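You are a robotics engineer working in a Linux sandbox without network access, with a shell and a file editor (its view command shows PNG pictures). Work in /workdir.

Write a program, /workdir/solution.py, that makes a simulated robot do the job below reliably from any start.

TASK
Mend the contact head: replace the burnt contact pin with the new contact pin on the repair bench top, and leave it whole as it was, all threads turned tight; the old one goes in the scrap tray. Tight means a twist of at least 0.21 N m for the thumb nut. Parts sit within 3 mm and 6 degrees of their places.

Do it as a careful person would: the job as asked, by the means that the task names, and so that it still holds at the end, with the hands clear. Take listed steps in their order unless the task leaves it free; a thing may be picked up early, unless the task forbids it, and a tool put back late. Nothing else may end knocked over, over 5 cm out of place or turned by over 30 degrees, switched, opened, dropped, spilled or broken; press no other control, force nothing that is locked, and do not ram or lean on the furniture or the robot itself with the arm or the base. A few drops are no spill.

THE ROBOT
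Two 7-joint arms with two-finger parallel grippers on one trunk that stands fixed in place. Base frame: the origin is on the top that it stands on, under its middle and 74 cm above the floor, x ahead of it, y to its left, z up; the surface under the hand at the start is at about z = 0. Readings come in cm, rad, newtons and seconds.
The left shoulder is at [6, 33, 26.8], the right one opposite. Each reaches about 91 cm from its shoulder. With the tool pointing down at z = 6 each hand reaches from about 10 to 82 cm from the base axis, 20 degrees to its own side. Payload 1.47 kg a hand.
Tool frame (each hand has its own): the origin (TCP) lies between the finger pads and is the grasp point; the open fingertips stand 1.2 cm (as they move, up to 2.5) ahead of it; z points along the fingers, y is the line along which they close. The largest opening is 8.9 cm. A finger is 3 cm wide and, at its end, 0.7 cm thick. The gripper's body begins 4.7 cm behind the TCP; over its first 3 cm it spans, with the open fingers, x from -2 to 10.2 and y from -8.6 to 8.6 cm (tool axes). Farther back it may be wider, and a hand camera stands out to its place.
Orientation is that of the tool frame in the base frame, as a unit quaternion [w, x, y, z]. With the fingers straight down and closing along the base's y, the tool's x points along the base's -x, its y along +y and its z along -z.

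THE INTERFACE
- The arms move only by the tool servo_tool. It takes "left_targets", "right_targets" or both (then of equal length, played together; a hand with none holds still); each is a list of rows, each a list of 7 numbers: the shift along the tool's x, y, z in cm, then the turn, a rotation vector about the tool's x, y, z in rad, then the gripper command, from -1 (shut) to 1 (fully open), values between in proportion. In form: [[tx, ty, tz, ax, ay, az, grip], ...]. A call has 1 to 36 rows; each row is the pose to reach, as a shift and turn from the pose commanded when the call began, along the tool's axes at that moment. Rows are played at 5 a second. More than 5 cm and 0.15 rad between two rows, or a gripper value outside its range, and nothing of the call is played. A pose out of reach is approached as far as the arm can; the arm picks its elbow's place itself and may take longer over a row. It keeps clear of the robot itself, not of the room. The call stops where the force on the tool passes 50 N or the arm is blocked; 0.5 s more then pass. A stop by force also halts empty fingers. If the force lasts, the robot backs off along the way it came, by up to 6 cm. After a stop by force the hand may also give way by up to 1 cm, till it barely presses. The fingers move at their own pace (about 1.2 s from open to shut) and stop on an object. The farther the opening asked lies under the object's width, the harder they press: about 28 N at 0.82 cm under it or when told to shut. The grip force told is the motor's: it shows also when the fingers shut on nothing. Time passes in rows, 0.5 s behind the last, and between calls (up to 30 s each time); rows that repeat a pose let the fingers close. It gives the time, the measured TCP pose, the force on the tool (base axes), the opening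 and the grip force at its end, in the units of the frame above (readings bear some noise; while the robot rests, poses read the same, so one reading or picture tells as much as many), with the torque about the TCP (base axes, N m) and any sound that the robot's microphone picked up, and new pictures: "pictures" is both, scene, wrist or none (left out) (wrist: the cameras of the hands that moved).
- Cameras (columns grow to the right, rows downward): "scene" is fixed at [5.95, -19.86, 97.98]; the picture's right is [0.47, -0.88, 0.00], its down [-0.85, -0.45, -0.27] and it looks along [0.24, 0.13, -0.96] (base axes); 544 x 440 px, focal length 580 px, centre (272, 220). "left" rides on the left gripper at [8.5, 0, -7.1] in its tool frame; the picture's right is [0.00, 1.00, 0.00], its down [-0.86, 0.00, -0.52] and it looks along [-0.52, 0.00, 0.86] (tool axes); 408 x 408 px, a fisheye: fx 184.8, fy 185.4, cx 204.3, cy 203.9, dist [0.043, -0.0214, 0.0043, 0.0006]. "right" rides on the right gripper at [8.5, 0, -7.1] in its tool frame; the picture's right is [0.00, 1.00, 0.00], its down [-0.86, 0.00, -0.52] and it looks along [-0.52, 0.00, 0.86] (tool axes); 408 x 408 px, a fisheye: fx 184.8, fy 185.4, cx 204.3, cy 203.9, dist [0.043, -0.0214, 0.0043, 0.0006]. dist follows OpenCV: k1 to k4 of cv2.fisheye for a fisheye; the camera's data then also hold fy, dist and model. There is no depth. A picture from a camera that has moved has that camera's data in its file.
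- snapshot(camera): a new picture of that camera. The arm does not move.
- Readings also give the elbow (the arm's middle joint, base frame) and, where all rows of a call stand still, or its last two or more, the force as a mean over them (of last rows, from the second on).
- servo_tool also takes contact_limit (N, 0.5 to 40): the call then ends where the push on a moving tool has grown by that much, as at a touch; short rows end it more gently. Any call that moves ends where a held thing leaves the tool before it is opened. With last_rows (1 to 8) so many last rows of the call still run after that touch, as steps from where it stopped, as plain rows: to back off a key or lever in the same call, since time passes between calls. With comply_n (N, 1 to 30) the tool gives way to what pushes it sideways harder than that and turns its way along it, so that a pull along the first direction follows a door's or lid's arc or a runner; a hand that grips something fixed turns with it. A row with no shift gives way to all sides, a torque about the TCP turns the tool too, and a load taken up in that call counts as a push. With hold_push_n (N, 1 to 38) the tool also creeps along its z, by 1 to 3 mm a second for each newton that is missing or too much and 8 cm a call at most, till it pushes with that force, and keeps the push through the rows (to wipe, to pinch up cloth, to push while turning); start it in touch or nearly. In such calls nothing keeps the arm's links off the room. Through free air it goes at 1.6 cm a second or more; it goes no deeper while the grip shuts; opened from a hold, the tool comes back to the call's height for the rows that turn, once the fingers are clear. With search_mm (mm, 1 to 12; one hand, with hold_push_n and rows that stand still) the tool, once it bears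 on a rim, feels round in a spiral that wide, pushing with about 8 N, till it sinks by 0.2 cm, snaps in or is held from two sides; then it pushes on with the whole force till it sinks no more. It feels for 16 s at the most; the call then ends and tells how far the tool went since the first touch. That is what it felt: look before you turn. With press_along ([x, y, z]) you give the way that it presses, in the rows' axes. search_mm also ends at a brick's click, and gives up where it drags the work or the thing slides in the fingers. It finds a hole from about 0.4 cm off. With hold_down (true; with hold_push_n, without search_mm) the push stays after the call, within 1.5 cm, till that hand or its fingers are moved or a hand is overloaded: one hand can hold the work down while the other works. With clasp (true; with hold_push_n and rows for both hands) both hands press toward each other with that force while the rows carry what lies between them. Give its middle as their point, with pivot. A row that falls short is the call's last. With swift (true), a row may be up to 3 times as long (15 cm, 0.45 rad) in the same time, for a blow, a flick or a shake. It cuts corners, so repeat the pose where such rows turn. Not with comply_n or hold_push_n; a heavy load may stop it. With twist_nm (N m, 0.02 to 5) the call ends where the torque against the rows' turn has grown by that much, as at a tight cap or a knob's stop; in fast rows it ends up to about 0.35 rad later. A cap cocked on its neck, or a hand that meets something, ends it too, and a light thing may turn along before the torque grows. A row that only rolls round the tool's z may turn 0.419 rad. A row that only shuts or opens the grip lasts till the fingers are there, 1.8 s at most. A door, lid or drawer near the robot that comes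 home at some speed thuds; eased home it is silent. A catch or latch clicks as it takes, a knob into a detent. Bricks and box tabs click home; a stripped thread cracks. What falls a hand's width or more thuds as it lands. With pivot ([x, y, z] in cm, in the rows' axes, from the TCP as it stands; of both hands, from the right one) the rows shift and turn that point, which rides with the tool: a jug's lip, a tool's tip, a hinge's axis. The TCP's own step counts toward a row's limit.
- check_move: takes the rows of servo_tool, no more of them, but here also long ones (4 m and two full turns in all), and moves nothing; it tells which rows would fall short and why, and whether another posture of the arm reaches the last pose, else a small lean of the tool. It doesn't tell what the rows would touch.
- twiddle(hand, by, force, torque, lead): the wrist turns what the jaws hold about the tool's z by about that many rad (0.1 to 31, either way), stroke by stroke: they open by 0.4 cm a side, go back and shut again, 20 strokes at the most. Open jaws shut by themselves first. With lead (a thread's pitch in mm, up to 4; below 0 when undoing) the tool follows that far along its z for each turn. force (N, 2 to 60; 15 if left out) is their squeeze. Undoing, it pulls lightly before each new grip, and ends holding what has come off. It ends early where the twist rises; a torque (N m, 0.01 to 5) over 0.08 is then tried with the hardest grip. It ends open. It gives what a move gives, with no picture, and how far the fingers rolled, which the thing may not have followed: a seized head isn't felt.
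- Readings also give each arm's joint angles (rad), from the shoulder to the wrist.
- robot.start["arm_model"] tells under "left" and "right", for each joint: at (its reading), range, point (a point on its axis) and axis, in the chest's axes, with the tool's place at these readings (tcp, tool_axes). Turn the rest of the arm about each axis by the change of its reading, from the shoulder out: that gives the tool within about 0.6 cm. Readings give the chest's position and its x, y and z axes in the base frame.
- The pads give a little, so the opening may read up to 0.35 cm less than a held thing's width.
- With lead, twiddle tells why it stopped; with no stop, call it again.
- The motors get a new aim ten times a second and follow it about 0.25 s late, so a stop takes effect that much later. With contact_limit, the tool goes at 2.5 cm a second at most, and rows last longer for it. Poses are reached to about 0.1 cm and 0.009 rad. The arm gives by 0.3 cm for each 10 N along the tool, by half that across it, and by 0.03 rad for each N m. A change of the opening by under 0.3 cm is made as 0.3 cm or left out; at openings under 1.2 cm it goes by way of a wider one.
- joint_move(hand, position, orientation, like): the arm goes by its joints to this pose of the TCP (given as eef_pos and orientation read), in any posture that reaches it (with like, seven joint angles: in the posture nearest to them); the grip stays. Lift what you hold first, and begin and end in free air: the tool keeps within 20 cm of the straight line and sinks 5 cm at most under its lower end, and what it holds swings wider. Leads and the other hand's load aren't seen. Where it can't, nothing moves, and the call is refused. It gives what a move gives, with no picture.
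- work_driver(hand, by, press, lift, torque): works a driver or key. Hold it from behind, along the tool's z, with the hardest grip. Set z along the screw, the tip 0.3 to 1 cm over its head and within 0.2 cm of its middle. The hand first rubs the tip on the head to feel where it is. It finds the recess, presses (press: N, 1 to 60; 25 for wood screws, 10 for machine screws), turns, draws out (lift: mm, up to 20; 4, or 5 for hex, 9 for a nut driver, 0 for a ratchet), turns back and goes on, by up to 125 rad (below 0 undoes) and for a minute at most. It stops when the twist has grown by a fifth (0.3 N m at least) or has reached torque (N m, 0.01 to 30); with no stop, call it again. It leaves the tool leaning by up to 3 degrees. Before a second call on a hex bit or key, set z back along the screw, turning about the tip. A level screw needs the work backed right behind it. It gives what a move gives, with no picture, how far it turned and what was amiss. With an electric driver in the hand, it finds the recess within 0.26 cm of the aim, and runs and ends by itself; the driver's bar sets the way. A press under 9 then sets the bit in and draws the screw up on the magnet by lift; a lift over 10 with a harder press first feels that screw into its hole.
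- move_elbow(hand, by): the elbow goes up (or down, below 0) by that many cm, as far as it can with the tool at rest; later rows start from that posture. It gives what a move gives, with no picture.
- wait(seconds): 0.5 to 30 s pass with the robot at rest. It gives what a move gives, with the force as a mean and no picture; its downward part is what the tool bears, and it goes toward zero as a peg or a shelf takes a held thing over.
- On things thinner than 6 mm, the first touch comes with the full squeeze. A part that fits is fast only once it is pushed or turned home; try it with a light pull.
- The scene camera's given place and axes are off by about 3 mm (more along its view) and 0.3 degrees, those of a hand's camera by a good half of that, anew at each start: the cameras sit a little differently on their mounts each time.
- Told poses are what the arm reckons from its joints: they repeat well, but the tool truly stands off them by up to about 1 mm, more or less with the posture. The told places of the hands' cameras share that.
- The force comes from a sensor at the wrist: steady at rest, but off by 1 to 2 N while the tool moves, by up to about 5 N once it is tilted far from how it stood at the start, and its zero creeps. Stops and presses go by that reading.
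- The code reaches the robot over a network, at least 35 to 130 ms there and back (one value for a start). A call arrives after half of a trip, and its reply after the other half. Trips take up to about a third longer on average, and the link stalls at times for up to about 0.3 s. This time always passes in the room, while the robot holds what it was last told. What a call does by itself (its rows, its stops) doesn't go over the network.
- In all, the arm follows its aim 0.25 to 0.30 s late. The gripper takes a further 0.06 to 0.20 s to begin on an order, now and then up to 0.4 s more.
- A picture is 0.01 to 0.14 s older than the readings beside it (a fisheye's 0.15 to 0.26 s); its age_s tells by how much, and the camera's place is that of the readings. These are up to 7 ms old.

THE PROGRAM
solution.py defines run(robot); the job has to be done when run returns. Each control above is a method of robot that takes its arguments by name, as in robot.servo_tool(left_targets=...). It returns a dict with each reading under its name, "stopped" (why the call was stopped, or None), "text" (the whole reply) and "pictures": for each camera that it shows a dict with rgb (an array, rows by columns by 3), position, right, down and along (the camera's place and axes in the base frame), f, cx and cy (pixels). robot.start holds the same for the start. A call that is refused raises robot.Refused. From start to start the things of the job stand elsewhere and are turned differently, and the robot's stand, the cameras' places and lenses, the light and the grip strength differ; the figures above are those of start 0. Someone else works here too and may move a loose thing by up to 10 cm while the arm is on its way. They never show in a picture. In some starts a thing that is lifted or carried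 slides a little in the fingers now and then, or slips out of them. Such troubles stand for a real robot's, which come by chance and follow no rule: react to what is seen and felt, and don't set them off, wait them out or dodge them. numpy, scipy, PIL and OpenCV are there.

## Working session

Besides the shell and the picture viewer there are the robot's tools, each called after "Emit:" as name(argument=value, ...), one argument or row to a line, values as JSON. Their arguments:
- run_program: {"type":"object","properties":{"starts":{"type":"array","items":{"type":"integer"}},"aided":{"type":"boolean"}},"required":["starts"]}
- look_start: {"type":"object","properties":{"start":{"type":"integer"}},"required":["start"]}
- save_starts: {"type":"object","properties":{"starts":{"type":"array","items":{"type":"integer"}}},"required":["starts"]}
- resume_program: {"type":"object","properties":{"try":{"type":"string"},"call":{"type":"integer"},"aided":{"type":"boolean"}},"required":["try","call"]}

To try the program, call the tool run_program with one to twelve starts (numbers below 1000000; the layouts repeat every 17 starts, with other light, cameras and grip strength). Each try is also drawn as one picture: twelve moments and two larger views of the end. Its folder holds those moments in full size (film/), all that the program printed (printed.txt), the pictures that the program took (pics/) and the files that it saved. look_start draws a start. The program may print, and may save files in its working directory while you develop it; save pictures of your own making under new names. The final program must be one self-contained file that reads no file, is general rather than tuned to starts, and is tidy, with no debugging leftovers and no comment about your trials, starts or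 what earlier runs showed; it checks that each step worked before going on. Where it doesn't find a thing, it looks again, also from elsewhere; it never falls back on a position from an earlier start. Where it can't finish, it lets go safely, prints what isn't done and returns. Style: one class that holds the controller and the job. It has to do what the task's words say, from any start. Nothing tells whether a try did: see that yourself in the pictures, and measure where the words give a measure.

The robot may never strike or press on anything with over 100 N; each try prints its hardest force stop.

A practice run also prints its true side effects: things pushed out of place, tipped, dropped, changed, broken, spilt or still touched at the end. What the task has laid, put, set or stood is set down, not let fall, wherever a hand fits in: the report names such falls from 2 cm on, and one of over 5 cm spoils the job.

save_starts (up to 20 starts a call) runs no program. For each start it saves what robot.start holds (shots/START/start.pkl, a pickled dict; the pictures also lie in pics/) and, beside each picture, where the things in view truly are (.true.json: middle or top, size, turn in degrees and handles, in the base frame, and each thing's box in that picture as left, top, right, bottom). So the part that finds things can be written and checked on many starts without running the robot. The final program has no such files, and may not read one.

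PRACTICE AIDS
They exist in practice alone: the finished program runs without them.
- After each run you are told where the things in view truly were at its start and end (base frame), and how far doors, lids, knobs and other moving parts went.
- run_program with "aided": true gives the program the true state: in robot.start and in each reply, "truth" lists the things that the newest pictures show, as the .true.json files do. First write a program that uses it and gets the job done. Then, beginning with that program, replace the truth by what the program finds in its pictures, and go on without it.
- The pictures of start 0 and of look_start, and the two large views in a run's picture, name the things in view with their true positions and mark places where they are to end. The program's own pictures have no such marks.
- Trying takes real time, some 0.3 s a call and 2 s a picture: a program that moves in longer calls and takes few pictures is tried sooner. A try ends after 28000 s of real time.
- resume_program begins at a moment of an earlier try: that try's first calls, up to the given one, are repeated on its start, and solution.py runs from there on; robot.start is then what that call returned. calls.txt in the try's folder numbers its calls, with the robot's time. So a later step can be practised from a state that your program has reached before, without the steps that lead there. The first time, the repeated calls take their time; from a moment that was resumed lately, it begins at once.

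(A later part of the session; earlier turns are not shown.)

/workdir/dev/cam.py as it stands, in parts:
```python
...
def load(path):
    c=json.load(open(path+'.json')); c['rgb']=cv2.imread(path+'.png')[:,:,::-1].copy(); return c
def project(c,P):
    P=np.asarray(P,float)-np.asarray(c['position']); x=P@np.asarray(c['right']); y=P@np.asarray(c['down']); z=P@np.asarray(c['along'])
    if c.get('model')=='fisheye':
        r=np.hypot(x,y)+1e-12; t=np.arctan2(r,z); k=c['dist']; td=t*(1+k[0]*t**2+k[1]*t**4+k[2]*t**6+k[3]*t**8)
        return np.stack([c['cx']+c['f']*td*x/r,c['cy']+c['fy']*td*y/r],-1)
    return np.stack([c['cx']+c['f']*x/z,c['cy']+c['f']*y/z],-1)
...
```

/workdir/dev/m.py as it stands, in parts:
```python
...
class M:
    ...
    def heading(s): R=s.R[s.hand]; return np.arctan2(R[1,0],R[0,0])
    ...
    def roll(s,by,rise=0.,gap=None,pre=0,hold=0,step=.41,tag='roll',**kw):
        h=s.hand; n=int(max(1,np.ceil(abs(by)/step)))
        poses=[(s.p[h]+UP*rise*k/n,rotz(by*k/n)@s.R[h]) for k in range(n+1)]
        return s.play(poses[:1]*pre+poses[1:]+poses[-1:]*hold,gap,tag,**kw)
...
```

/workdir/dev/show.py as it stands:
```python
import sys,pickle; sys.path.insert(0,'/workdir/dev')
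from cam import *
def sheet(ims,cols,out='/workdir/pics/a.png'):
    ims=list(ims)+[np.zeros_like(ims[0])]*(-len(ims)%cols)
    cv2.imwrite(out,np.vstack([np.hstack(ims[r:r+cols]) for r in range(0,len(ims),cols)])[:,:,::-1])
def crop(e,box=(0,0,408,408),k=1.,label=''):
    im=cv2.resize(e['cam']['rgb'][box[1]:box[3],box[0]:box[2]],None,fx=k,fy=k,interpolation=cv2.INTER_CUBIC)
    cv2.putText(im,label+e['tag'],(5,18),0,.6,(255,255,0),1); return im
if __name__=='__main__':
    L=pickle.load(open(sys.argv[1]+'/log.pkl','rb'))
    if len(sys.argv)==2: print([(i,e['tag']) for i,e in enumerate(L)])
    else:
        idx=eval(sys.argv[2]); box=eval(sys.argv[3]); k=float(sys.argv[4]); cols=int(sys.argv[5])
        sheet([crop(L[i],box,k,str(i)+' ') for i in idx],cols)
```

View /workdir/pics/a.png

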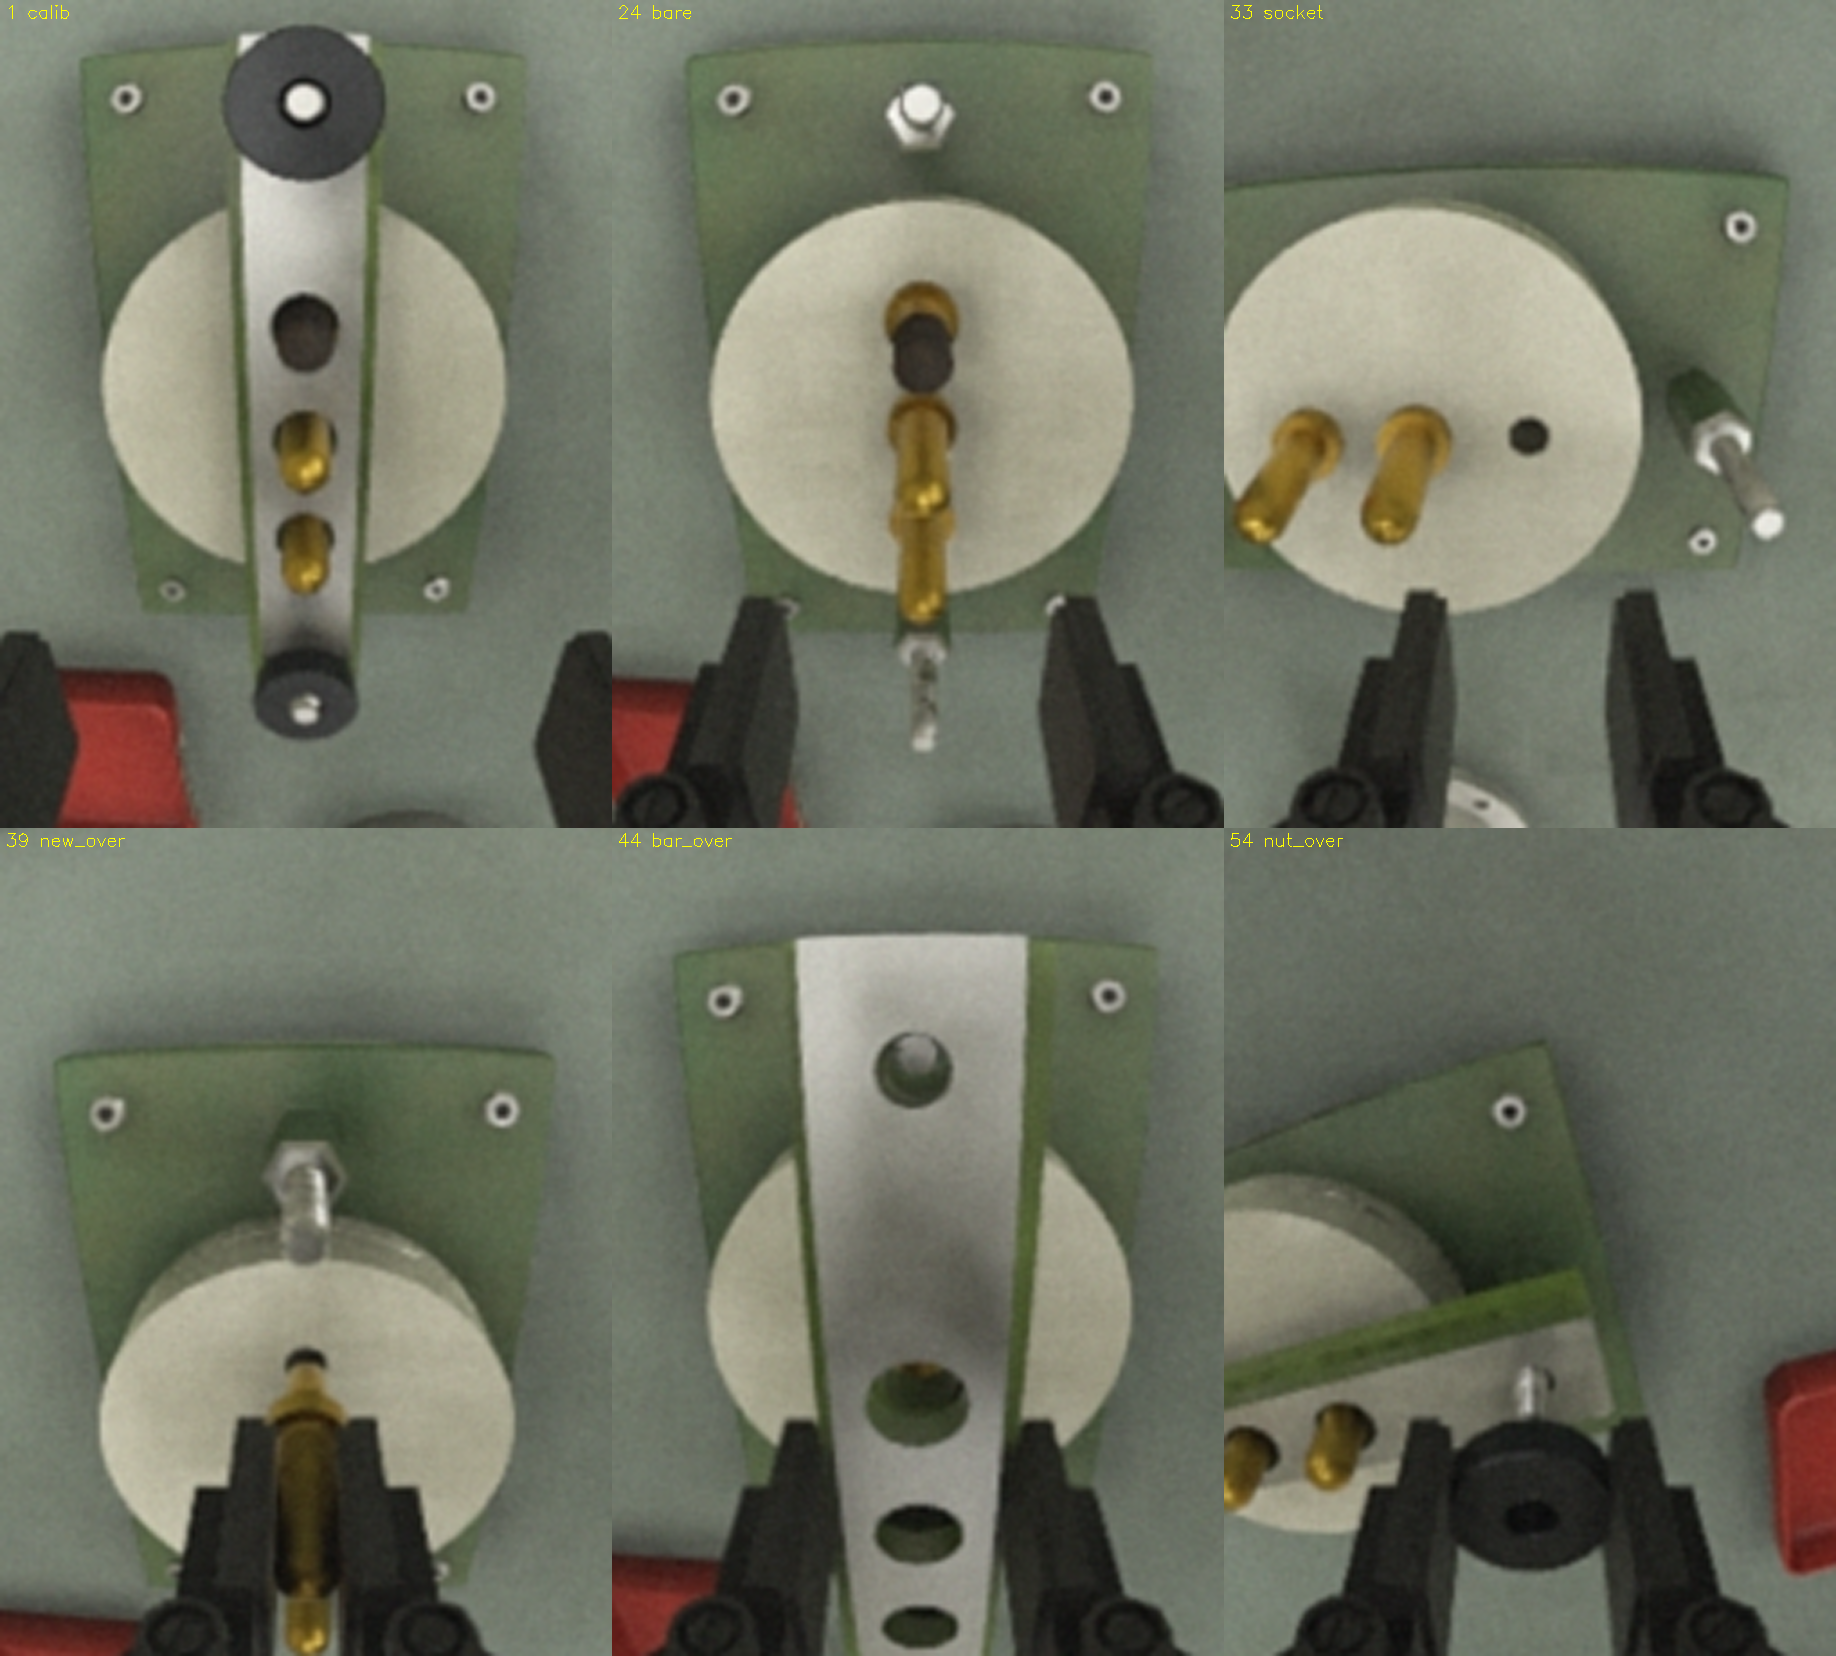

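```bash
cd /workdir; cat > /tmp/s.py <<'E'
import sys,pickle; sys.path.insert(0,'dev')
from show import *
np.set_printoptions(precision=2,suppress=True,linewidth=200)
def bench(c):
    g=np.stack(np.meshgrid(np.arange(5,50,1.),np.arange(-35,35,1.),[0]),-1).reshape(-1,3); uv=project(c,g).round().astype(int); H,W=c['rgb'].shape[:2]
    ok=(uv[:,0]>=0)&(uv[:,0]<W)&(uv[:,1]>=0)&(uv[:,1]<H); px=cv2.blur(c['rgb'].astype(np.float32),(3,3))[uv[ok,1],uv[ok,0]]
    px=px[px.min(1)>25]; f=np.log(px); ch=np.c_[f[:,0]-f[:,1],f[:,2]-f[:,1]]
    green=-(ch.sum(1)); 
    return px,ch
def at(c,P):
    uv=project(c,np.array(P,float)).round().astype(int); H,W=c['rgb'].shape[:2]; uv=np.clip(uv,0,[W-1,H-1]); return np.median(c['rgb'][uv[:,1],uv[:,0]].astype(float),0)
for i in range(17):
    s=pickle.load(open(f'shots/{i}/start.pkl','rb')); c=s['pictures']['scene']; T=json.load(open(f'shots/{i}/pics/000_scene.true.json'))['things']
    h=[t for t in T if 'body' in t['name']][0]; a=np.radians(h['yaw']); o=np.array([*h['centre'][:2],0]); u=np.array([np.cos(a),np.sin(a),0]); v=np.array([-u[1],u[0],0])
    P=lambda L:[o+x*u+y*v+[0,0,z] for x,y,z in L]
    b=at(c,P([(x,y,0) for x in (-12,-6,0,6,12) for y in (-9,10,12)]))
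    pl=at(c,P([(x,y,1.2) for x in (-7,-6,6,7) for y in (-5.5,-4.5,5,5.8)])); d=at(c,P([(x,y,4.8) for x in (-1,0,1) for y in (-4.2,4.4)])); cl=at(c,P([(x,y,7.4) for x in (-5,-4.3,4.3,5) for y in (-.5,.5)])); n=at(c,P([(x+dx,dy,8.9) for x in (-7.6,7.6) for dx,dy in((1,0),(-1,0),(0,1),(0,-1))]))
    g=at(c,[np.array(t['centre'])+[0,0,dz] for t in T if t['name']=='contact pin' and t['centre'][2]<4 for dz in (-1,0,1,2)] or [o]); r=at(c,[np.array(t['top'])+[dx,dx,0] for t in T if 'top' in t for dx in (-1,0,1)])
    print(i,b,np.log(b[[0,2]]/b[1]),'plate',pl/b,'disc',d/b,'clamp',cl/b,'nut',n/b,'gold',g/b,'red',r/b)
L=pickle.load(open('runs/011_start0/log.pkl','rb'))
for i,pts in {1:dict(bench=(300,60),plate=(160,100),plate2=(245,100),disc=(165,165),clamp=(204,120),clamp2=(204,228),nut=(190,88),burnt=(204,156),gold=(204,183),red=(150,270)),2:dict(bench=(204,60),guide=(204,166),guide2=(130,163),clamp=(150,186),nut=(110,190),block=(350,110)),8:dict(bench=(204,140),nut=(195,200)),35:dict(bench=(204,140),gold=(205,200),gold2=(205,190),paper=(110,60)),23:dict(bench=(260,140),clamp=(204,140),nut=(68,212)),44:dict(bench=(300,60),guide=(238,110),clamp=(204,190))}.items():
    im=cv2.blur(L[i]['cam']['rgb'].astype(float),(3,3)); b=im[pts['bench'][1],pts['bench'][0]]
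    print(i,b,{k:str(im[p[1],p[0]]/b) for k,p in pts.items() if k!='bench'})
E
python3 /tmp/s.py
```

```text
0 [103. 110.  97.] [-0.07 -0.13] plate [0.9  0.93 0.83] disc [1.61 1.49 1.48] clamp [1.86 1.74 1.88] nut [0.65 0.61 0.68] gold [0.82 0.64 0.31] red [1.37 0.57 0.57]
1 [ 94. 114. 112.] [-0.19 -0.02] plate [0.86 0.9  0.77] disc [1.63 1.48 1.42] clamp [1.92 1.73 1.79] nut [0.51 0.49 0.52] gold [0.94 0.69 0.35] red [1.35 0.54 0.52]
2 [102. 109.  97.] [-0.07 -0.12] plate [0.79 0.85 0.71] disc [1.65 1.54 1.52] clamp [1.72 1.64 1.76] nut [0.6  0.56 0.62] gold [0.84 0.72 0.43] red [1.24 0.45 0.4 ]
3 [100. 112.  98.] [-0.11 -0.13] plate [0.82 0.86 0.75] disc [1.67 1.54 1.55] clamp [1.88 1.72 1.88] nut [0.62 0.59 0.66] gold [0.84 0.64 0.28] red [1.26 0.49 0.49]
4 [118. 125. 109.] [-0.06 -0.14] plate [0.68 0.74 0.56] disc [1.5 1.4 1.4] clamp [0.81 0.77 0.8 ] nut [0.29 0.28 0.28] gold [0.58 0.5  0.21] red [1.32 0.44 0.41]
5 [ 99. 103.  87.] [-0.04 -0.17] plate [0.93 0.94 0.83] disc [1.64 1.51 1.51] clamp [1.93 1.8  1.95] nut [0.57 0.52 0.55] gold [0.99 0.76 0.39] red [1.37 0.55 0.53]
6 [107. 119. 108.] [-0.11 -0.1 ] plate [0.82 0.87 0.75] disc [1.59 1.47 1.45] clamp [1.72 1.6  1.71] nut [0.62 0.61 0.65] gold [0.92 0.76 0.54] red [1.35 0.53 0.51]
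7 [103. 111.  97.] [-0.07 -0.13] plate [0.74 0.79 0.63] disc [1.64 1.5  1.49] clamp [1.14 1.05 1.08] nut [0.38 0.36 0.38] gold [0.74 0.56 0.23] red [1.4  0.48 0.47]
8 [90. 98. 89.] [-0.09 -0.1 ] plate [0.84 0.88 0.78] disc [1.69 1.58 1.56] clamp [1.82 1.71 1.83] nut [0.73 0.71 0.75] gold [0.91 0.61 0.17] red [1.2  0.47 0.46]
9 [178. 176. 165.] [ 0.01 -0.06] plate [0.44 0.51 0.41] disc [0.87 0.87 0.82] clamp [0.94 0.94 0.96] nut [0.54 0.57 0.55] gold [1.   0.98 0.98] red [0.74 0.29 0.27]
10 [108. 114. 100.] [-0.05 -0.13] plate [0.94 0.95 0.86] disc [1.65 1.52 1.53] clamp [2.   1.87 2.06] nut [0.75 0.74 0.78] gold [1.26 0.94 0.48] red [1.37 0.54 0.53]
11 [80. 85. 77.] [-0.06 -0.1 ] plate [0.77 0.84 0.64] disc [1.84 1.71 1.66] clamp [0.64 0.61 0.58] nut [0.34 0.33 0.32] gold [0.9  0.79 0.57] red [1.45 0.46 0.44]
12 [ 97. 104.  92.] [-0.07 -0.12] plate [0.84 0.87 0.79] disc [1.63 1.5  1.45] clamp [1.51 1.41 1.47] nut [0.96 0.96 0.93] gold [1.2  1.04 0.6 ] red [1.38 0.56 0.55]
13 [116. 125. 109.] [-0.07 -0.14] plate [0.81 0.83 0.72] disc [1.61 1.49 1.52] clamp [1.66 1.54 1.7 ] nut [0.55 0.5  0.56] gold [0.77 0.6  0.32] red [1.22 0.42 0.42]
14 [ 98. 109.  98.] [-0.11 -0.11] plate [0.78 0.83 0.72] disc [1.49 1.4  1.38] clamp [1.53 1.44 1.54] nut [0.47 0.45 0.51] gold [0.89 0.67 0.31] red [1.38 0.54 0.56]
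15 [82. 86. 76.] [-0.05 -0.12] plate [0.84 0.92 0.79] disc [1.68 1.62 1.61] clamp [1.81 1.77 1.94] nut [0.59 0.59 0.66] gold [0.89 0.69 0.28] red [1.4  0.51 0.5 ]
16 [130. 138. 125.] [-0.06 -0.1 ] plate [1.   1.02 0.94] disc [1.7  1.58 1.59] clamp [1.94 1.81 1.94] nut [0.75 0.73 0.78] gold [0.82 0.66 0.32] red [1.42 0.64 0.64]
1 [136.11 145.   128.56] {'plate': '[0.77 0.79 0.69]', 'plate2': '[0.79 0.8  0.7 ]', 'disc': '[1.34 1.23 1.22]', 'clamp': '[1.42 1.33 1.42]', 'clamp2': '[0.79 0.73 0.77]', 'nut': '[0.62 0.59 0.66]', 'burnt': '[0.44 0.37 0.36]', 'gold': '[0.57 0.44 0.17]', 'red': '[1.16 0.41 0.39]'}
2 [137.89 147.89 130.44] {'guide': '[0.66 0.68 0.49]', 'guide2': '[0.62 0.7  0.39]', 'clamp': '[1.24 1.15 1.22]', 'nut': '[0.38 0.35 0.38]', 'block': '[0.31 0.3  0.32]'}
8 [131.89 142.11 126.33] {'nut': '[0.6  0.56 0.63]'}
35 [ 99.56 107.44  93.78] {'gold': '[0.78 0.61 0.26]', 'gold2': '[0.82 0.57 0.21]', 'paper': '[0.82 0.79 0.72]'}
23 [129.   137.56 122.  ] {'clamp': '[1.52 1.41 1.52]', 'nut': '[0.37 0.36 0.4 ]'}
44 [124.67 132.11 117.22] {'guide': '[0.67 0.72 0.5 ]', 'clamp': '[0.79 0.74 0.75]'}
```

```bash
cd /workdir; cat > dev/geo.py <<'E'
"bundle fit of the body's dimensions"
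import sys,pickle; sys.path.insert(0,'/workdir/dev')
from show import *
from scipy.spatial.transform import Rotation as Rot
from scipy.optimize import least_squares
from scipy.ndimage import map_coordinates
np.set_printoptions(precision=3,suppress=True,linewidth=200)
L=pickle.load(open('runs/011_start0/log.pkl','rb'))
groups=[[1,2,3,0],[24,25,26,27,28,30,33,34,39,41]]
def corr(c,k):
    A=np.array([c['right'],c['down'],c['along']],float); d=dict(c); d['position']=np.array(c['position'])+k[:3]@A; A=Rot.from_rotvec(k[3:6]).as_matrix()@A; d['right'],d['down'],d['along']=A; d['f']=c['f']*(1+k[6]); d['fy']=c['fy']*(1+k[6]); return d
def W(h,P): return np.asarray(P)@Rot.from_rotvec([0,0,h[2]]).as_matrix().T+[h[0],h[1],0]
def model(g):
    rd,zd,su,sv,sz,hu,hv,hz,r1,r2=g; out=[]
    t=np.linspace(0,2*np.pi,90,endpoint=False); n=np.c_[np.cos(t),np.sin(t),0*t]; out.append((n*rd+[0,0,zd],n,'disc'))
    n=n[::9]
    for a in(-1,1):
        for b in(-1,1): out+= [(n*r1+[a*su,b*sv,sz],n,'ring'),(n*r2+[a*su,b*sv,sz],n,'dot')]
    s=np.linspace(-.9,.9,24)
    for a in(-1,1): out+=[(np.c_[0*s+a*hu,s*hv,0*s+hz],np.tile([a,0,0],(24,1)),'plate'),(np.c_[s*hu,0*s+a*hv,0*s+hz],np.tile([0,a,0],(24,1)),'plate')]
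    return np.vstack([o[0] for o in out]),np.vstack([o[1] for o in out]),np.concatenate([[o[2]]*len(o[0]) for o in out])
g0=np.array([5.2,4.85,8.6,5.1,1.3,10,6.5,1.2,.5,.2]); x=np.r_[g0,np.zeros(7),[26,-17.8,-np.pi/4]*2]
for R in (4,3,2,1.5,1.2,1.2):
    obs=[]
    for gi,G in enumerate(groups):
        for i in G:
            c=corr(L[i]['cam'],x[10:17]); P,N,K=model(x[:10]); h=x[17+3*gi:20+3*gi]; Pw=W(h,P); Nw=W([0,0,h[2]],N); Tw=np.cross([0,0,1],Nw)
            uv=project(c,Pw); t=project(c,Pw+.01*Tw)-uv; t/=np.linalg.norm(t,axis=1,keepdims=True); n=np.c_[-t[:,1],t[:,0]]; n*=np.sign(((project(c,Pw+.01*Nw)-uv)*n).sum(1))[:,None]
            im=c['rgb'].astype(float)/[130,140,124]; s=np.arange(-R-.5,R+.51,.25); q=uv[:,None]+n[:,None]*s[None,:,None]
            ch={'disc':im.mean(2),'ring':im.mean(2),'dot':-im.mean(2),'plate':3*(im[...,1]-im[...,2])}; prof=np.zeros(q.shape[:2])
            for k in ch: prof[K==k]=np.mean([map_coordinates(cv2.GaussianBlur(ch[k],(0,0),.8) if k=='plate' else ch[k],(q[K==k]+t[K==k,None]*e)[...,::-1].transpose(2,0,1),order=3) for e in (-.5,.5)],0)
            d=prof[:,:-4]-prof[:,4:]; s=s[2:-2]; j=d[:,1:-1].argmax(1)+1; a=np.arange(len(j)); m=d[a,j]; off=s[j]+.25*.5*(d[a,j-1]-d[a,j+1])/(d[a,j-1]-2*m+d[a,j+1]-1e-9)
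            far=((Pw-c['position'])*Nw).sum(1)>0
            ok=(m>.05)&(np.abs(off)<R-.3)&((K!='plate')|far)&((uv[:,1]<218)|(L[i]['gap']>8)&(uv[:,1]<232))&((K!='disc')|(np.abs(P[:,1])>2.2)|(gi==1))
            obs.append((gi,i,ok,uv+n*off[:,None],n,K))
    def res(x,split=False):
        P=model(x[:10])[0]; r=[((project(corr(L[i]['cam'],x[10:17]),W(x[17+3*gi:20+3*gi],P[ok]))-q[ok])*n[ok]).sum(1) for gi,i,ok,q,n,K in obs]
        return r if split else np.r_[np.concatenate(r),x[16]*float(sys.argv[1])]
    x=least_squares(res,x,loss='cauchy',f_scale=max(.25,R/6),x_scale='jac').x
    print(R,x[:10],x[10:13],np.degrees(x[13:16]),x[16].round(4),x[17:19],np.degrees(x[19]).round(2),x[20:22],np.degrees(x[22]).round(2))
for (gi,i,ok,q,n,K),r in zip(obs,res(x,1)): print(i,{k:(int((K[ok]==k).sum()),round(float(np.median(r[K[ok]==k])),2),round(float(np.median(np.abs(r[K[ok]==k]))),2)) for k in ('disc','ring','dot','plate') if (K[ok]==k).any()})
E
python3 dev/geo.py 10000; python3 dev/geo.py 1 | sed -n 6p
```

```text
4 [ 5.629  6.371  8.54   5.042  3.41  10.046  6.525  3.024  0.369  0.13 ] [-0.021  0.609 -1.461] [ 0.129  0.021 -0.019] -0.0 [ 26.144 -17.799] -45.05 [ 26.018 -17.789] -44.49
3 [ 5.636  5.239  8.53   5.024  2.393 10.046  6.524  1.88   0.422  0.173] [-0.023  0.021 -0.483] [ 0.116  0.047 -0.099] -0.0 [ 26.153 -17.8  ] -45.09 [ 26.019 -17.789] -44.48
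2 [ 5.634  5.099  8.53   5.023  2.263 10.047  6.524  1.735  0.423  0.174] [-0.021 -0.042 -0.358] [ 0.086  0.052 -0.105] -0.0 [ 26.154 -17.801] -45.1 [ 26.019 -17.789] -44.48
1.5 [ 5.634  5.122  8.53   5.024  2.287 10.047  6.522  1.76   0.421  0.173] [-0.021 -0.029 -0.378] [ 0.082  0.054 -0.111] -0.0 [ 26.154 -17.801] -45.11 [ 26.02  -17.789] -44.48
1.2 [ 5.634  5.129  8.53   5.023  2.295 10.046  6.522  1.767  0.421  0.173] [-0.021 -0.025 -0.384] [ 0.082  0.052 -0.108] -0.0 [ 26.154 -17.801] -45.1 [ 26.02  -17.789] -44.48
1.2 [ 5.634  5.128  8.53   5.023  2.295 10.046  6.522  1.766  0.421  0.173] [-0.021 -0.026 -0.383] [ 0.081  0.053 -0.108] -0.0 [ 26.154 -17.801] -45.1 [ 26.02  -17.789] -44.48
1 {'disc': (68, 0.02, 0.11), 'ring': (40, -0.16, 0.27), 'dot': (40, 0.05, 0.1), 'plate': (69, 0.05, 0.23)}
2 {'disc': (66, 0.01, 0.16), 'ring': (40, -0.14, 0.18), 'dot': (40, 0.1, 0.13), 'plate': (39, -0.04, 0.19)}
3 {'disc': (68, 0.04, 0.11), 'ring': (37, -0.03, 0.21), 'dot': (40, -0.02, 0.08), 'plate': (70, -0.01, 0.21)}
0 {'disc': (67, 0.03, 0.11), 'ring': (38, -0.31, 0.31), 'dot': (32, 0.15, 0.16), 'plate': (51, 0.04, 0.23)}
24 {'disc': (74, -0.09, 0.13), 'ring': (20, 0.09, 0.11), 'dot': (20, -0.15, 0.15), 'plate': (54, -0.08, 0.16)}
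25 {'disc': (74, -0.05, 0.12), 'ring': (40, -0.05, 0.16), 'dot': (40, 0.09, 0.14), 'plate': (53, -0.04, 0.16)}
26 {'disc': (75, -0.01, 0.08), 'ring': (20, 0.13, 0.13), 'dot': (20, -0.05, 0.06), 'plate': (53, -0.01, 0.26)}
27 {'disc': (45, -0.08, 0.2), 'ring': (20, 0.15, 0.19), 'dot': (20, -0.13, 0.14), 'plate': (24, -0.01, 0.12)}
28 {'disc': (21, 0.11, 0.17), 'ring': (17, 0.13, 0.17), 'dot': (20, -0.32, 0.32), 'plate': (21, -0.15, 0.15)}
30 {'disc': (54, 0.02, 0.14), 'ring': (20, -0.05, 0.08), 'dot': (20, 0.17, 0.17), 'plate': (24, -0.13, 0.22)}
33 {'disc': (65, 0.04, 0.1), 'ring': (38, -0.07, 0.21), 'dot': (40, 0.03, 0.12), 'plate': (45, 0.11, 0.2)}
34 {'disc': (51, 0.07, 0.16), 'ring': (20, 0.08, 0.14), 'dot': (20, -0.22, 0.22), 'plate': (47, 0.01, 0.21)}
39 {'disc': (34, 0.1, 0.16), 'ring': (19, 0.06, 0.08), 'dot': (20, -0.2, 0.2), 'plate': (24, 0.06, 0.25)}
41 {'disc': (51, -0.08, 0.11), 'ring': (20, -0.03, 0.08), 'dot': (20, 0.09, 0.09), 'plate': (24, 0.15, 0.18)}
1.2 [ 5.637  4.925  8.538  5.027  2.091 10.056  6.526  1.569  0.421  0.173] [-0.013 -0.144 -0.154] [ 0.125  0.078 -0.124] -0.0036 [ 26.153 -17.801] -45.13 [ 26.019 -17.787] -44.5
```

```bash
mkdir -p /workdir/src; cd /workdir; cat > src/a_head.py <<'E'
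"""Replace the burnt pin of the contact head. Lengths are in cm, angles in rad, forces in N."""
from types import SimpleNamespace

import cv2
import numpy as np
from scipy.ndimage import map_coordinates
from scipy.spatial.transform import Rotation

UP = np.array([0.0, 0.0, 1.0])
SHOULDERS = {"left": np.array([6.0, 33.0]), "right": np.array([6.0, -33.0])}
FULL_GAP = 8.88
FINGERTIP = 2.46  # how far nearly shut fingers reach past the TCP
WRIST_RANGE = 2.7  # greatest angle between the hand's heading and the arm's direction
CELL = 0.3  # grid of the maps that pictures are laid onto

# The head, in its own frame: x along the bars, z up from the bench.
PLATE_Z, DISC_Z, TOP_Z = 1.6, 4.9, 9.4
STUD_X, STUD_TOP = 7.6, 9.2
SOCKET_X = (-2.8, 0.0, 2.8)
PITCH = 0.125
TRAY_FLOOR = 0.4

# Weights on bench-relative RGB under which a surface is brighter than what lies beside it.
CONTRAST = {
    "light": (0.4, 0.3, 0.3),
    "dark": (-0.4, -0.4, -0.3),
    "green": (-0.6, 2.4, -2.0),
    "gold": (1.3, 0.3, -1.8),
    "red": (1.0, -0.6, -0.5),
}


def wrap(angle):
    return (angle + np.pi) % (2 * np.pi) - np.pi


def unit(vectors):
    return vectors / np.maximum(np.linalg.norm(vectors, axis=-1, keepdims=True), 1e-9)


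def ramp(value, low, high):
    return np.clip((value - low) / (high - low), 0, 1)


def direction(angle):
    return np.array([np.cos(angle), np.sin(angle)])


def frame(x=0.0, y=0.0, z=0.0, rx=0.0, ry=0.0, yaw=0.0):
    """A 4 x 4 pose from a shift and a rotation vector."""
    pose = np.eye(4)
    pose[:3, :3] = Rotation.from_rotvec([rx, ry, yaw]).as_matrix()
    pose[:3, 3] = x, y, z
    return pose


def upright(xy, z, heading):
    """A tool pose with the fingers down and the camera's side toward the heading."""
    return frame(xy[0], xy[1], z, yaw=heading) @ frame(rx=np.pi)


def placed(pose, points):
    return np.asarray(points) @ pose[:3, :3].T + pose[:3, 3]


def yaw_of(pose):
    return np.arctan2(pose[1, 0], pose[0, 0])


def solid(colour, size, z0, z1, at=(0.0, 0.0), shows="outline"):
    """An upright cylinder (size: radius) or box (size: two half lengths) with points along its edges.

    shows: "outline", the top "rim", the rim of a "hole", or "nothing" for a solid that only hides others.
    """
    if np.isscalar(size):
        count = int(np.clip(size * 20, 12, 96))
        sides = direction(np.arange(count) * 2 * np.pi / count).T
        reach = np.full(count, size)
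        rim, rim_sides = sides * size, sides
        corners = unit(sides + np.roll(sides, -1, 0)) * size
    else:
        sides = np.array([[1.0, 0], [0, 1], [-1, 0], [0, -1]])
        reach = np.tile(size, 2)
        corners = (sides + np.roll(sides, -1, 0)) * size
        counts = [max(2, int(size[(k + 1) % 2] * 5)) for k in range(4)]
        rim = np.vstack([np.linspace(corners[k - 1], corners[k], n + 2)[1:-1] for k, n in enumerate(counts)])
        rim_sides = np.repeat(sides, counts, 0)

    def lifted(flat, z=0.0):
        return np.c_[flat, np.full(len(flat), z)]

    ups = np.tile(UP, (len(rim), 1))
    edges = [(lifted(rim + at, z1), lifted(rim_sides), ups)]
    if shows == "outline":
        edges.append((lifted(rim + at, z0), lifted(rim_sides), -ups))
        for z in np.linspace(z0, z1, int((z1 - z0) / 0.25) + 2)[1:-1]:
            edges.append((lifted(corners + at, z), lifted(sides), lifted(np.roll(sides, -1, 0))))
    points, faces_a, faces_b = (np.vstack(column) for column in zip(*edges))
    return SimpleNamespace(
        colour=colour, shows=shows, points=points, faces_a=faces_a, faces_b=faces_b,
        normals=np.vstack([lifted(sides), UP, -UP]), offsets=np.r_[reach + sides @ at, z1, -z0])


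def bar(colour, half_width, thickness, stud_hole, pin_hole):
    holes = [(stud_hole, x) for x in (-STUD_X, STUD_X)] + [(pin_hole, x) for x in SOCKET_X]
    return [solid(colour, (9.2, half_width), 0, thickness)] + [
        solid(None, radius, 0, thickness, (x, 0), "hole") for radius, x in holes]


def pin(colour):
    return [solid("gold", 0.42, 0, 1.7), solid("gold", 0.9, 1.7, 2.1), solid(colour, 0.6, 2.1, 5.75),
            solid(colour, 0.48, 5.75, 5.97), solid(colour, 0.27, 5.97, 6.14)]


SCREWS = [(x, y) for x in (-8.5, 8.5) for y in (-5.0, 5.0)]
SHAPES = {
    "head": [solid("green", (10.0, 6.5), 0, PLATE_Z), solid("light", 5.6, PLATE_Z, DISC_Z, shows="rim"),
             solid(None, (9.5, 2.1), DISC_Z, TOP_Z, shows="nothing")]
    + [solid(None, 1.0, PLATE_Z, DISC_Z, (x, 0), "nothing") for x in (-STUD_X, STUD_X)]
    + [solid("dark", 0.173, PLATE_Z, PLATE_Z + 0.53, at, "hole") for at in SCREWS],
    "nut": [solid("dark", 1.5, 0, 1.5), solid("dark", 0.5, 0, 1.5, shows="hole")],
    "clamp bar": bar(None, 1.3, 0.8, 0.5, 0.78),
    "guide bar": bar("green", 1.7, 1.0, 0.5, 0.7),
    "new pin": pin("gold"),
    "burnt pin": pin("dark"),
    "tray": [solid("red", (6.5, 5.0), 0.8, 2.5)],
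}


class ContactHeadRepair:
E
cat > src/b_vision.py <<'E'
    # ------------------------------------------------------------------ pictures

    def make_view(self, picture, tool=None, gap=None):
        """A picture with its camera, its colours relative to the bench's, and a mask of usable pixels."""
        view = SimpleNamespace(
            told=(np.array(picture["position"], float),
                  np.array([picture[axis] for axis in ("right", "down", "along")], float)),
            focal=np.array([picture["f"], picture.get("fy", picture["f"])]),
            centre=np.array([picture["cx"], picture["cy"]]),
            dist=picture["dist"] if picture.get("model") == "fisheye" else None, tool=tool)
        self.correct(view, np.zeros(6) if tool is None else self.mount)
        rgb = np.asarray(picture["rgb"], np.float32)
        view.mask = np.ones(rgb.shape[:2], np.uint8)
        if view.dist is not None:
            rows, columns = np.indices(view.mask.shape)
            view.mask[(np.hypot(columns - view.centre[0], rows - view.centre[1]) > 200) | (rows > 312)] = 0
        if tool is not None:
            self.mask_fingers(view, gap)
        smooth = cv2.GaussianBlur(rgb, (0, 0), 1.0) + 2
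        bench = self.bench_colour(view, smooth)
        view.image = (rgb + 2) / bench
        view.classes = self.classify(smooth / bench)
        return view

    @staticmethod
    def correct(view, mount):
        """Apply a shift and turn, in the camera's axes, to the told place of a camera."""
        position, axes = view.told
        view.position = position + mount[:3] @ axes
        view.axes = Rotation.from_rotvec(mount[3:]).as_matrix() @ axes

    @staticmethod
    def project(view, points):
        local = (points - view.position) @ view.axes.T
        if view.dist is None:
            scale = 1 / np.maximum(local[..., 2], 1e-3)
        else:
            radius = np.hypot(local[..., 0], local[..., 1]) + 1e-9
            angle = np.minimum(np.arctan2(radius, local[..., 2]), 1.5)
            scale = angle * np.polyval([*view.dist[::-1], 1], angle ** 2) / radius
        return view.centre + view.focal * local[..., :2] * scale[..., None]

    def mask_fingers(self, view, gap):
        tip = 1.2 + (FINGERTIP - 1.2) * np.sqrt(ramp(gap, FULL_GAP, 3.5))
        for side in (-1, 1):
            for width, front in ((0.9, tip + 0.1), (1.9, tip - 2.2), (4.6, tip - 4.2)):
                corners = [(x, side * y, z) for x in (-1.6, 1.2) for y in (gap / 2 - 0.05, gap / 2 + width)
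                           for z in (-4.5, front)]
                pixels = self.project(view, placed(view.tool, corners)).round().astype(np.int32)
                cv2.fillConvexPoly(view.mask, cv2.convexHull(pixels), 0)

    @staticmethod
    def sample(layer, pixels):
        pixels = np.clip(pixels, -9, 9999).astype(np.float32)
        return cv2.remap(layer, pixels[..., 0], pixels[..., 1], cv2.INTER_LINEAR)

    def bench_colour(self, view, smooth):
        """The commonest greenish colour among the pixels that look at the bench before the robot."""
        spots = np.stack(np.meshgrid(np.arange(0, 60, 0.7), np.arange(-45, 45, 0.7), [0.0]), -1)[:, :, 0]
        pixels = self.project(view, spots)
        colours = np.log(self.sample(smooth, pixels)[self.sample(view.mask, pixels) > 0])
        tints = colours[:, [0, 2]] - colours[:, [1]]
        likely = (np.abs(tints.sum(1) + 0.2) < 0.07) & (colours[:, 1] > 3.7)
        if likely.sum() < 50:
            return np.median(smooth[view.mask > 0], axis=0)
        centre = np.median(tints[likely], axis=0)
        for radius in (0.05, 0.04, 0.03, 0.03):
            distance = np.linalg.norm(tints - centre, axis=1)
            near = distance <= max(radius, np.quantile(distance, 0.02))
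            centre = tints[near].mean(0)
        return np.exp(np.median(colours[near, 1]) + np.array([centre[0], 0, centre[1]])).astype(np.float32)

    @staticmethod
    def classify(relative):
        """How much each pixel looks like each material, from 0 to 1."""
        red, light, blue = np.moveaxis(np.log(relative), -1, 0)
        red, blue = red - light, blue - light
        grey = ramp(red + blue, 0.04, 0.11) * ramp(red, 0.35, 0.2)
        classes = {
            "bench": ramp(np.hypot(red, blue), 0.075, 0.04) * ramp(light, -0.85, -0.65) * ramp(light, 0.55, 0.4),
            "green": ramp(blue, -0.04, -0.1) * ramp(red, 0.05, 0.0),
            "light": ramp(light, 0.0, 0.25) * ramp(red, 0.02, 0.06),
            "steel": grey * ramp(light, -0.75, -0.5),
            "dark": np.maximum(ramp(light, -0.6, -0.85) * ramp(blue, -0.3, -0.15), grey * ramp(light, -0.1, -0.28)),
            "gold": ramp(red - blue, 0.3, 0.65) * ramp(blue, -0.15, -0.35) * ramp(red, 0.03, 0.13),
            "red": ramp(red, 0.4, 0.7) * ramp(blue, -0.4, -0.2),
        }
        return {name: layer.astype(np.float32) for name, layer in classes.items()}

    # ------------------------------------------------------------------ fitting shapes to edges

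    @staticmethod
    def entry(body, origin, rays):
        """How far along each ray it enters a convex solid; infinite where it misses."""
        slope = rays @ body.normals.T
        crossing = (body.offsets - body.normals @ origin) / np.where(np.abs(slope) < 1e-9, 1e-9, slope)
        near = np.where(slope < -1e-9, crossing, -np.inf).max(1)
        far = np.where(slope >= -1e-9, crossing, np.inf).min(1)
        return np.where(near < far, near, np.inf)

    def visible_edges(self, view, shape, pose):
        """The edge points of a shape that the view shows: place, outward step and colour of each."""
        eye = placed(np.linalg.inv(pose), view.position)
        bodies = [body for body in shape if body.shows != "hole"]
        found = []
        for body in shape:
            if body.shows == "nothing":
                continue
            sight = body.points - eye
            front_a, front_b = (sight * body.faces_a).sum(1) < 0, (sight * body.faces_b).sum(1) < 0
            shown = front_a != front_b if body.shows == "outline" else front_b
            points, sight = body.points[shown], sight[shown]
            outward = body.faces_a[shown] + (body.faces_b[shown] if body.shows == "outline" else 0)
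            along = np.cross(body.faces_a[shown], body.faces_b[shown])
            across = unit(np.cross(along, sight))
            across *= np.sign((across * outward).sum(1))[:, None]
            clear = self.sample(view.mask, self.project(view, placed(pose, np.vstack([points, eye])))[None])[0, :-1] > 0
            for other in bodies:
                if other is not body:
                    depth = self.entry(other, eye, sight + 0.12 * across)
                    merges = other.colour == body.colour and body.shows == "outline"
                    clear &= np.isinf(depth) if merges else depth > 0.97
            found += [(point, step, body.colour) for point, step in zip(points[clear], across[clear])]
        return found

    def match_edges(self, view, shape, pose, reach):
        """Look up to reach pixels to both sides of each edge point for the edge in the picture."""
        found = self.visible_edges(view, shape, pose)
        points, steps = (np.array([edge[k] for edge in found]).reshape(-1, 3) for k in (0, 1))
        pixels = self.project(view, placed(pose, points))
        normals = unit(self.project(view, placed(pose, points + 0.01 * steps)) - pixels)
        offsets = np.arange(-reach - 1, reach + 1.01, 0.25)
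        spots = (pixels[:, None, None] + normals[:, None, None] * offsets[:, None, None]
                 + (normals[:, ::-1] * (1, -1))[:, None, None] * np.array([-0.8, 0, 0.8])[:, None])
        profile = np.stack([map_coordinates(view.image[..., k], (spots[..., 1], spots[..., 0]), order=1).mean(2)
                            for k in range(3)], -1)
        change = profile[:, :-6] - profile[:, 6:]
        weights = np.array([CONTRAST.get(edge[2], (0, 0, 0)) for edge in found]).reshape(-1, 3)
        level = change.mean(2, keepdims=True)
        any_change = np.linalg.norm(level / 1.7 + 2.0 * (change - level), axis=2)
        strength = np.where(weights.any(1)[:, None], np.einsum("nsc,nc->ns", change, weights), any_change)
        offsets = offsets[3:-3]
        peak = (strength[:, 1:-1] >= strength[:, :-2]) & (strength[:, 1:-1] > strength[:, 2:])
        best = (strength[:, 1:-1] * peak * np.exp(-0.5 * (offsets[1:-1] / reach) ** 2)).argmax(1) + 1
        before, top, after = (strength[np.arange(len(best)), best + k] for k in (-1, 0, 1))
        shift = offsets[best] + 0.25 * np.clip(0.5 * (after - before) / np.maximum(2 * top - before - after, 1e-6), -1, 1)
        weight = ramp(top, 0.025, 0.1) * peak[np.arange(len(best)), best - 1]
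        return SimpleNamespace(view=view, points=points, normals=normals, weight=weight,
                               pixels=pixels + normals * shift[:, None])

    def fit(self, views, name, pose, slack, reaches=(5, 3, 2, 1.5), mount_slack=(0,) * 6):
        """Move a shape until its edges lie on the pictures' edges.

        slack is how far the pose may be off along and about its own axes, mount_slack the same for
        the camera's mount; zero fixes a value. Returns the pose and the share of edge points that agree.
        """
        spread = np.r_[slack, mount_slack]
        free = np.flatnonzero(spread)
        values = np.r_[np.zeros(6), self.mount]
        calibrating = any(mount_slack)

        def errors(matches, trial):
            if calibrating:
                for view in views:
                    self.correct(view, trial[6:])
            moved = pose @ frame(*trial[:6])
            return np.concatenate([((self.project(m.view, placed(moved, m.points)) - m.pixels) * m.normals).sum(1)
                                   for m in matches])

        for reach in reaches:
            matches = [self.match_edges(view, SHAPES[name], pose @ frame(*values[:6]), reach) for view in views]
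            trust = np.concatenate([match.weight for match in matches])
            if len(trust) < 8:
                return pose, 0.0
            error = errors(matches, values)
            slopes = np.stack([(errors(matches, values + 1e-4 * np.eye(12)[k]) - error) / 1e-4 for k in free], 1)
            step = np.zeros(len(free))
            for scale in np.geomspace(reach, max(0.3, reach / 5), 6):
                weighted = slopes.T * trust / (1 + ((error + slopes @ step) / scale) ** 2) / 0.5
                step = -np.linalg.solve(weighted @ slopes + np.diag(spread[free] ** -2.0),
                                        weighted @ error + values[free] / spread[free] ** 2)
            values[free] += step
            error = errors(matches, values)
        if calibrating:
            self.mount = values[6:]
        return pose @ frame(*values[:6]), float(np.mean((np.abs(error) < 0.8) * (trust > 0.25)))

E
cat > dev/off.py <<'E'
"offline helpers"
import sys,pickle,glob,json,time; sys.path.insert(0,'/workdir/dev')
from show import sheet
src=''.join(open(f).read() for f in sorted(glob.glob('/workdir/src/*.py'))); exec(compile(src,'sol','exec'))
np.set_printoptions(precision=3,suppress=True,linewidth=200)
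def new():
    s=ContactHeadRepair.__new__(ContactHeadRepair); s.mount=np.zeros(6); return s
def toolof(e):
    T=np.eye(4); q=e['q']; T[:3,:3]=Rotation.from_quat([*q[1:],q[0]]).as_matrix(); T[:3,3]=e['p']; return T
def V(s,e):
    v=s.make_view(e['cam'],toolof(e),e['gap']); v.rgb=e['cam']['rgb']; return v
def P6(T): return np.r_[T[:3,3],np.degrees(Rotation.from_matrix(T[:3,:3]).as_euler('xyz'))]
def true(e,name,near=None):
    c=[t for t in e['truth'] if name in t['name'] and 'centre' in t and (name!='contact pin' or 'burnt' not in t['name'])]
    if not c: return None
    t=min(c,key=lambda t:np.linalg.norm(np.array(t['centre'])[:2]-(near if near is not None else e['p'])[:2]))
    return frame(*t['centre'][:2],t['foot_top_z'][0],yaw=np.radians(t['yaw']))
def draw(s,v,items,box=None,k=3,label='',size=200):
    if box is None:
        c=s.project(v,placed(items[0][1],[0,0,1])); x0,y0=np.clip((c-size/2).astype(int),0,np.array(v.mask.shape[::-1])-size); box=(x0,y0,x0+size,y0+size)
    im=v.rgb.copy(); im[v.mask==0,2]=np.minimum(255,im[v.mask==0,2].astype(int)+50)
    im=cv2.resize(im[box[1]:box[3],box[0]:box[2]],None,fx=k,fy=k,interpolation=cv2.INTER_CUBIC)
    for name,T in items:
        m=s.match_edges(v,SHAPES[name],T,1.5); uv=s.project(v,placed(T,m.points)); e=((uv-m.pixels)*m.normals).sum(1)
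        for p,w,r in zip(uv,m.weight,e): cv2.circle(im,tuple((((p-box[:2]+.5)*k-.5)*4).round().astype(int)),4,(0,255,255) if w>.25 and abs(r)<.8 else (255,0,0),-1,cv2.LINE_AA,2)
    cv2.putText(im,label,(5,18),0,.6,(255,255,0),1); return im
E
cat > /tmp/t.py <<'E'
exec(open('/workdir/dev/off.py').read())
L=pickle.load(open('runs/011_start0/log.pkl','rb')); s=new()
t=time.time(); vs=[V(s,L[i]) for i in (1,2,3)]; print(time.time()-t)
H,q=s.fit(vs,'head',frame(26,-17.8,yaw=-np.pi/4),(1,1,0,0,0,.1),(5,3,2,1.5,1.5),(.17,.17,.17,.003,.003,.003)); print(P6(H),q,s.mount[:3],np.degrees(s.mount[3:]),time.time()-t)
ims=[]
for i in (1,2,3,4,5,9,14,15,21,24,25,26,27,28,33,34,39,44,54,55,59,62):
    v=V(s,L[i]); T,q=s.fit([v],'head',H,(1,1,0,0,0,.1)); T2,q2=s.fit([v],'head',H,(1,1,.3,0,0,.1)); print(i,L[i]['tag'],P6(T)[[0,1,5]],round(q,2),P6(T2)[[0,1,2,5]],round(q2,2),P6(true(L[i],'body'))[[0,1,5]])
    if i in(1,4,15,28,44,54): ims.append(draw(s,v,[('head',T)],label=str(i),size=260,k=2.3))
sheet(ims,3)
E
python3 /tmp/t.py
```

```text
0.08943057060241699
[ 26.153 -17.797   0.      0.      0.    -45.002] 0.9457735247208932 [-0.022 -0.115 -0.11 ] [-0.003  0.026  0.017] 0.1693587303161621
1 calib [ 26.135 -17.785 -45.021] 0.94 [ 26.134 -17.784  -0.004 -45.019] 0.94 [ 26.  -17.8 -45. ]
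2 calib [ 26.177 -17.795 -44.978] 1.0 [ 26.177 -17.795   0.006 -44.979] 1.0 [ 26.  -17.8 -45. ]
3 calib [ 26.155 -17.812 -44.979] 0.92 [ 26.156 -17.813  -0.004 -44.979] 0.92 [ 26.  -17.8 -45. ]
4 nut_above [ 26.146 -17.789 -44.933] 0.98 [ 26.156 -17.797  -0.078 -44.892] 0.99 [ 26.  -17.8 -45. ]
5 nut_grip [ 26.137 -17.772 -44.889] 0.95 [ 26.145 -17.775  -0.049 -44.893] 0.97 [ 26.  -17.8 -45. ]
9 nut_above [ 26.025 -17.751 -44.17 ] 0.87 [ 26.019 -17.738  -0.032 -44.163] 0.89 [ 25.9 -17.8 -44. ]
14 bar_above [ 26.01  -17.804 -44.361] 0.93 [ 26.01  -17.805  -0.008 -44.352] 0.93 [ 25.9 -17.8 -44. ]
15 bar_grip [ 25.989 -17.785 -44.384] 0.92 [ 25.989 -17.785  -0.006 -44.38 ] 0.92 [ 25.9 -17.8 -44. ]
21 bar_held [ 26.029 -17.805 -44.387] 0.88 [ 26.029 -17.805  -0.    -44.386] 0.88 [ 25.9 -17.8 -44. ]
24 bare [ 26.02  -17.787 -44.364] 0.95 [ 26.02  -17.787   0.013 -44.365] 0.95 [ 25.9 -17.8 -44. ]
25 bare [ 26.017 -17.776 -44.327] 1.0 [ 26.017 -17.777  -0.006 -44.329] 1.0 [ 25.9 -17.8 -44. ]
26 bare [ 26.018 -17.802 -44.299] 0.9 [ 26.019 -17.802  -0.003 -44.3  ] 0.9 [ 25.9 -17.8 -44. ]
27 pin_above [ 26.014 -17.771 -44.405] 0.89 [ 26.014 -17.771  -0.004 -44.403] 0.89 [ 25.9 -17.8 -44. ]
28 pin_grip [ 25.983 -17.745 -44.415] 0.82 [ 25.981 -17.743  -0.011 -44.414] 0.84 [ 25.9 -17.8 -44. ]
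33 socket [ 26.028 -17.824 -44.238] 1.0 [ 26.026 -17.824  -0.028 -44.246] 1.0 [ 25.9 -17.8 -44. ]
34 socket [ 26.005 -17.804 -44.332] 0.91 [ 26.005 -17.804   0.001 -44.332] 0.91 [ 25.9 -17.8 -44. ]
39 new_over [ 25.978 -17.779 -44.393] 0.88 [ 25.975 -17.774  -0.052 -44.402] 0.91 [ 25.9 -17.8 -44. ]
44 bar_over [ 26.016 -17.792 -44.323] 0.82 [ 26.015 -17.792  -0.008 -44.324] 0.81 [ 25.9 -17.8 -44. ]
54 nut_over [ 26.038 -17.775 -44.413] 0.93 [ 26.041 -17.776  -0.008 -44.412] 0.93 [ 25.9 -17.8 -44. ]
55 nut_on [ 26.035 -17.774 -44.353] 0.87 [ 26.045 -17.775  -0.032 -44.365] 0.9 [ 25.9 -17.8 -44. ]
59 nut_done [ 26.038 -17.74  -44.494] 0.94 [ 26.043 -17.742  -0.029 -44.492] 0.94 [ 25.9 -17.8 -45. ]
62 nut_over [ 26.016 -17.793 -44.597] 0.99 [ 26.017 -17.794   0.025 -44.6  ] 0.99 [ 25.9 -17.8 -45. ]
```

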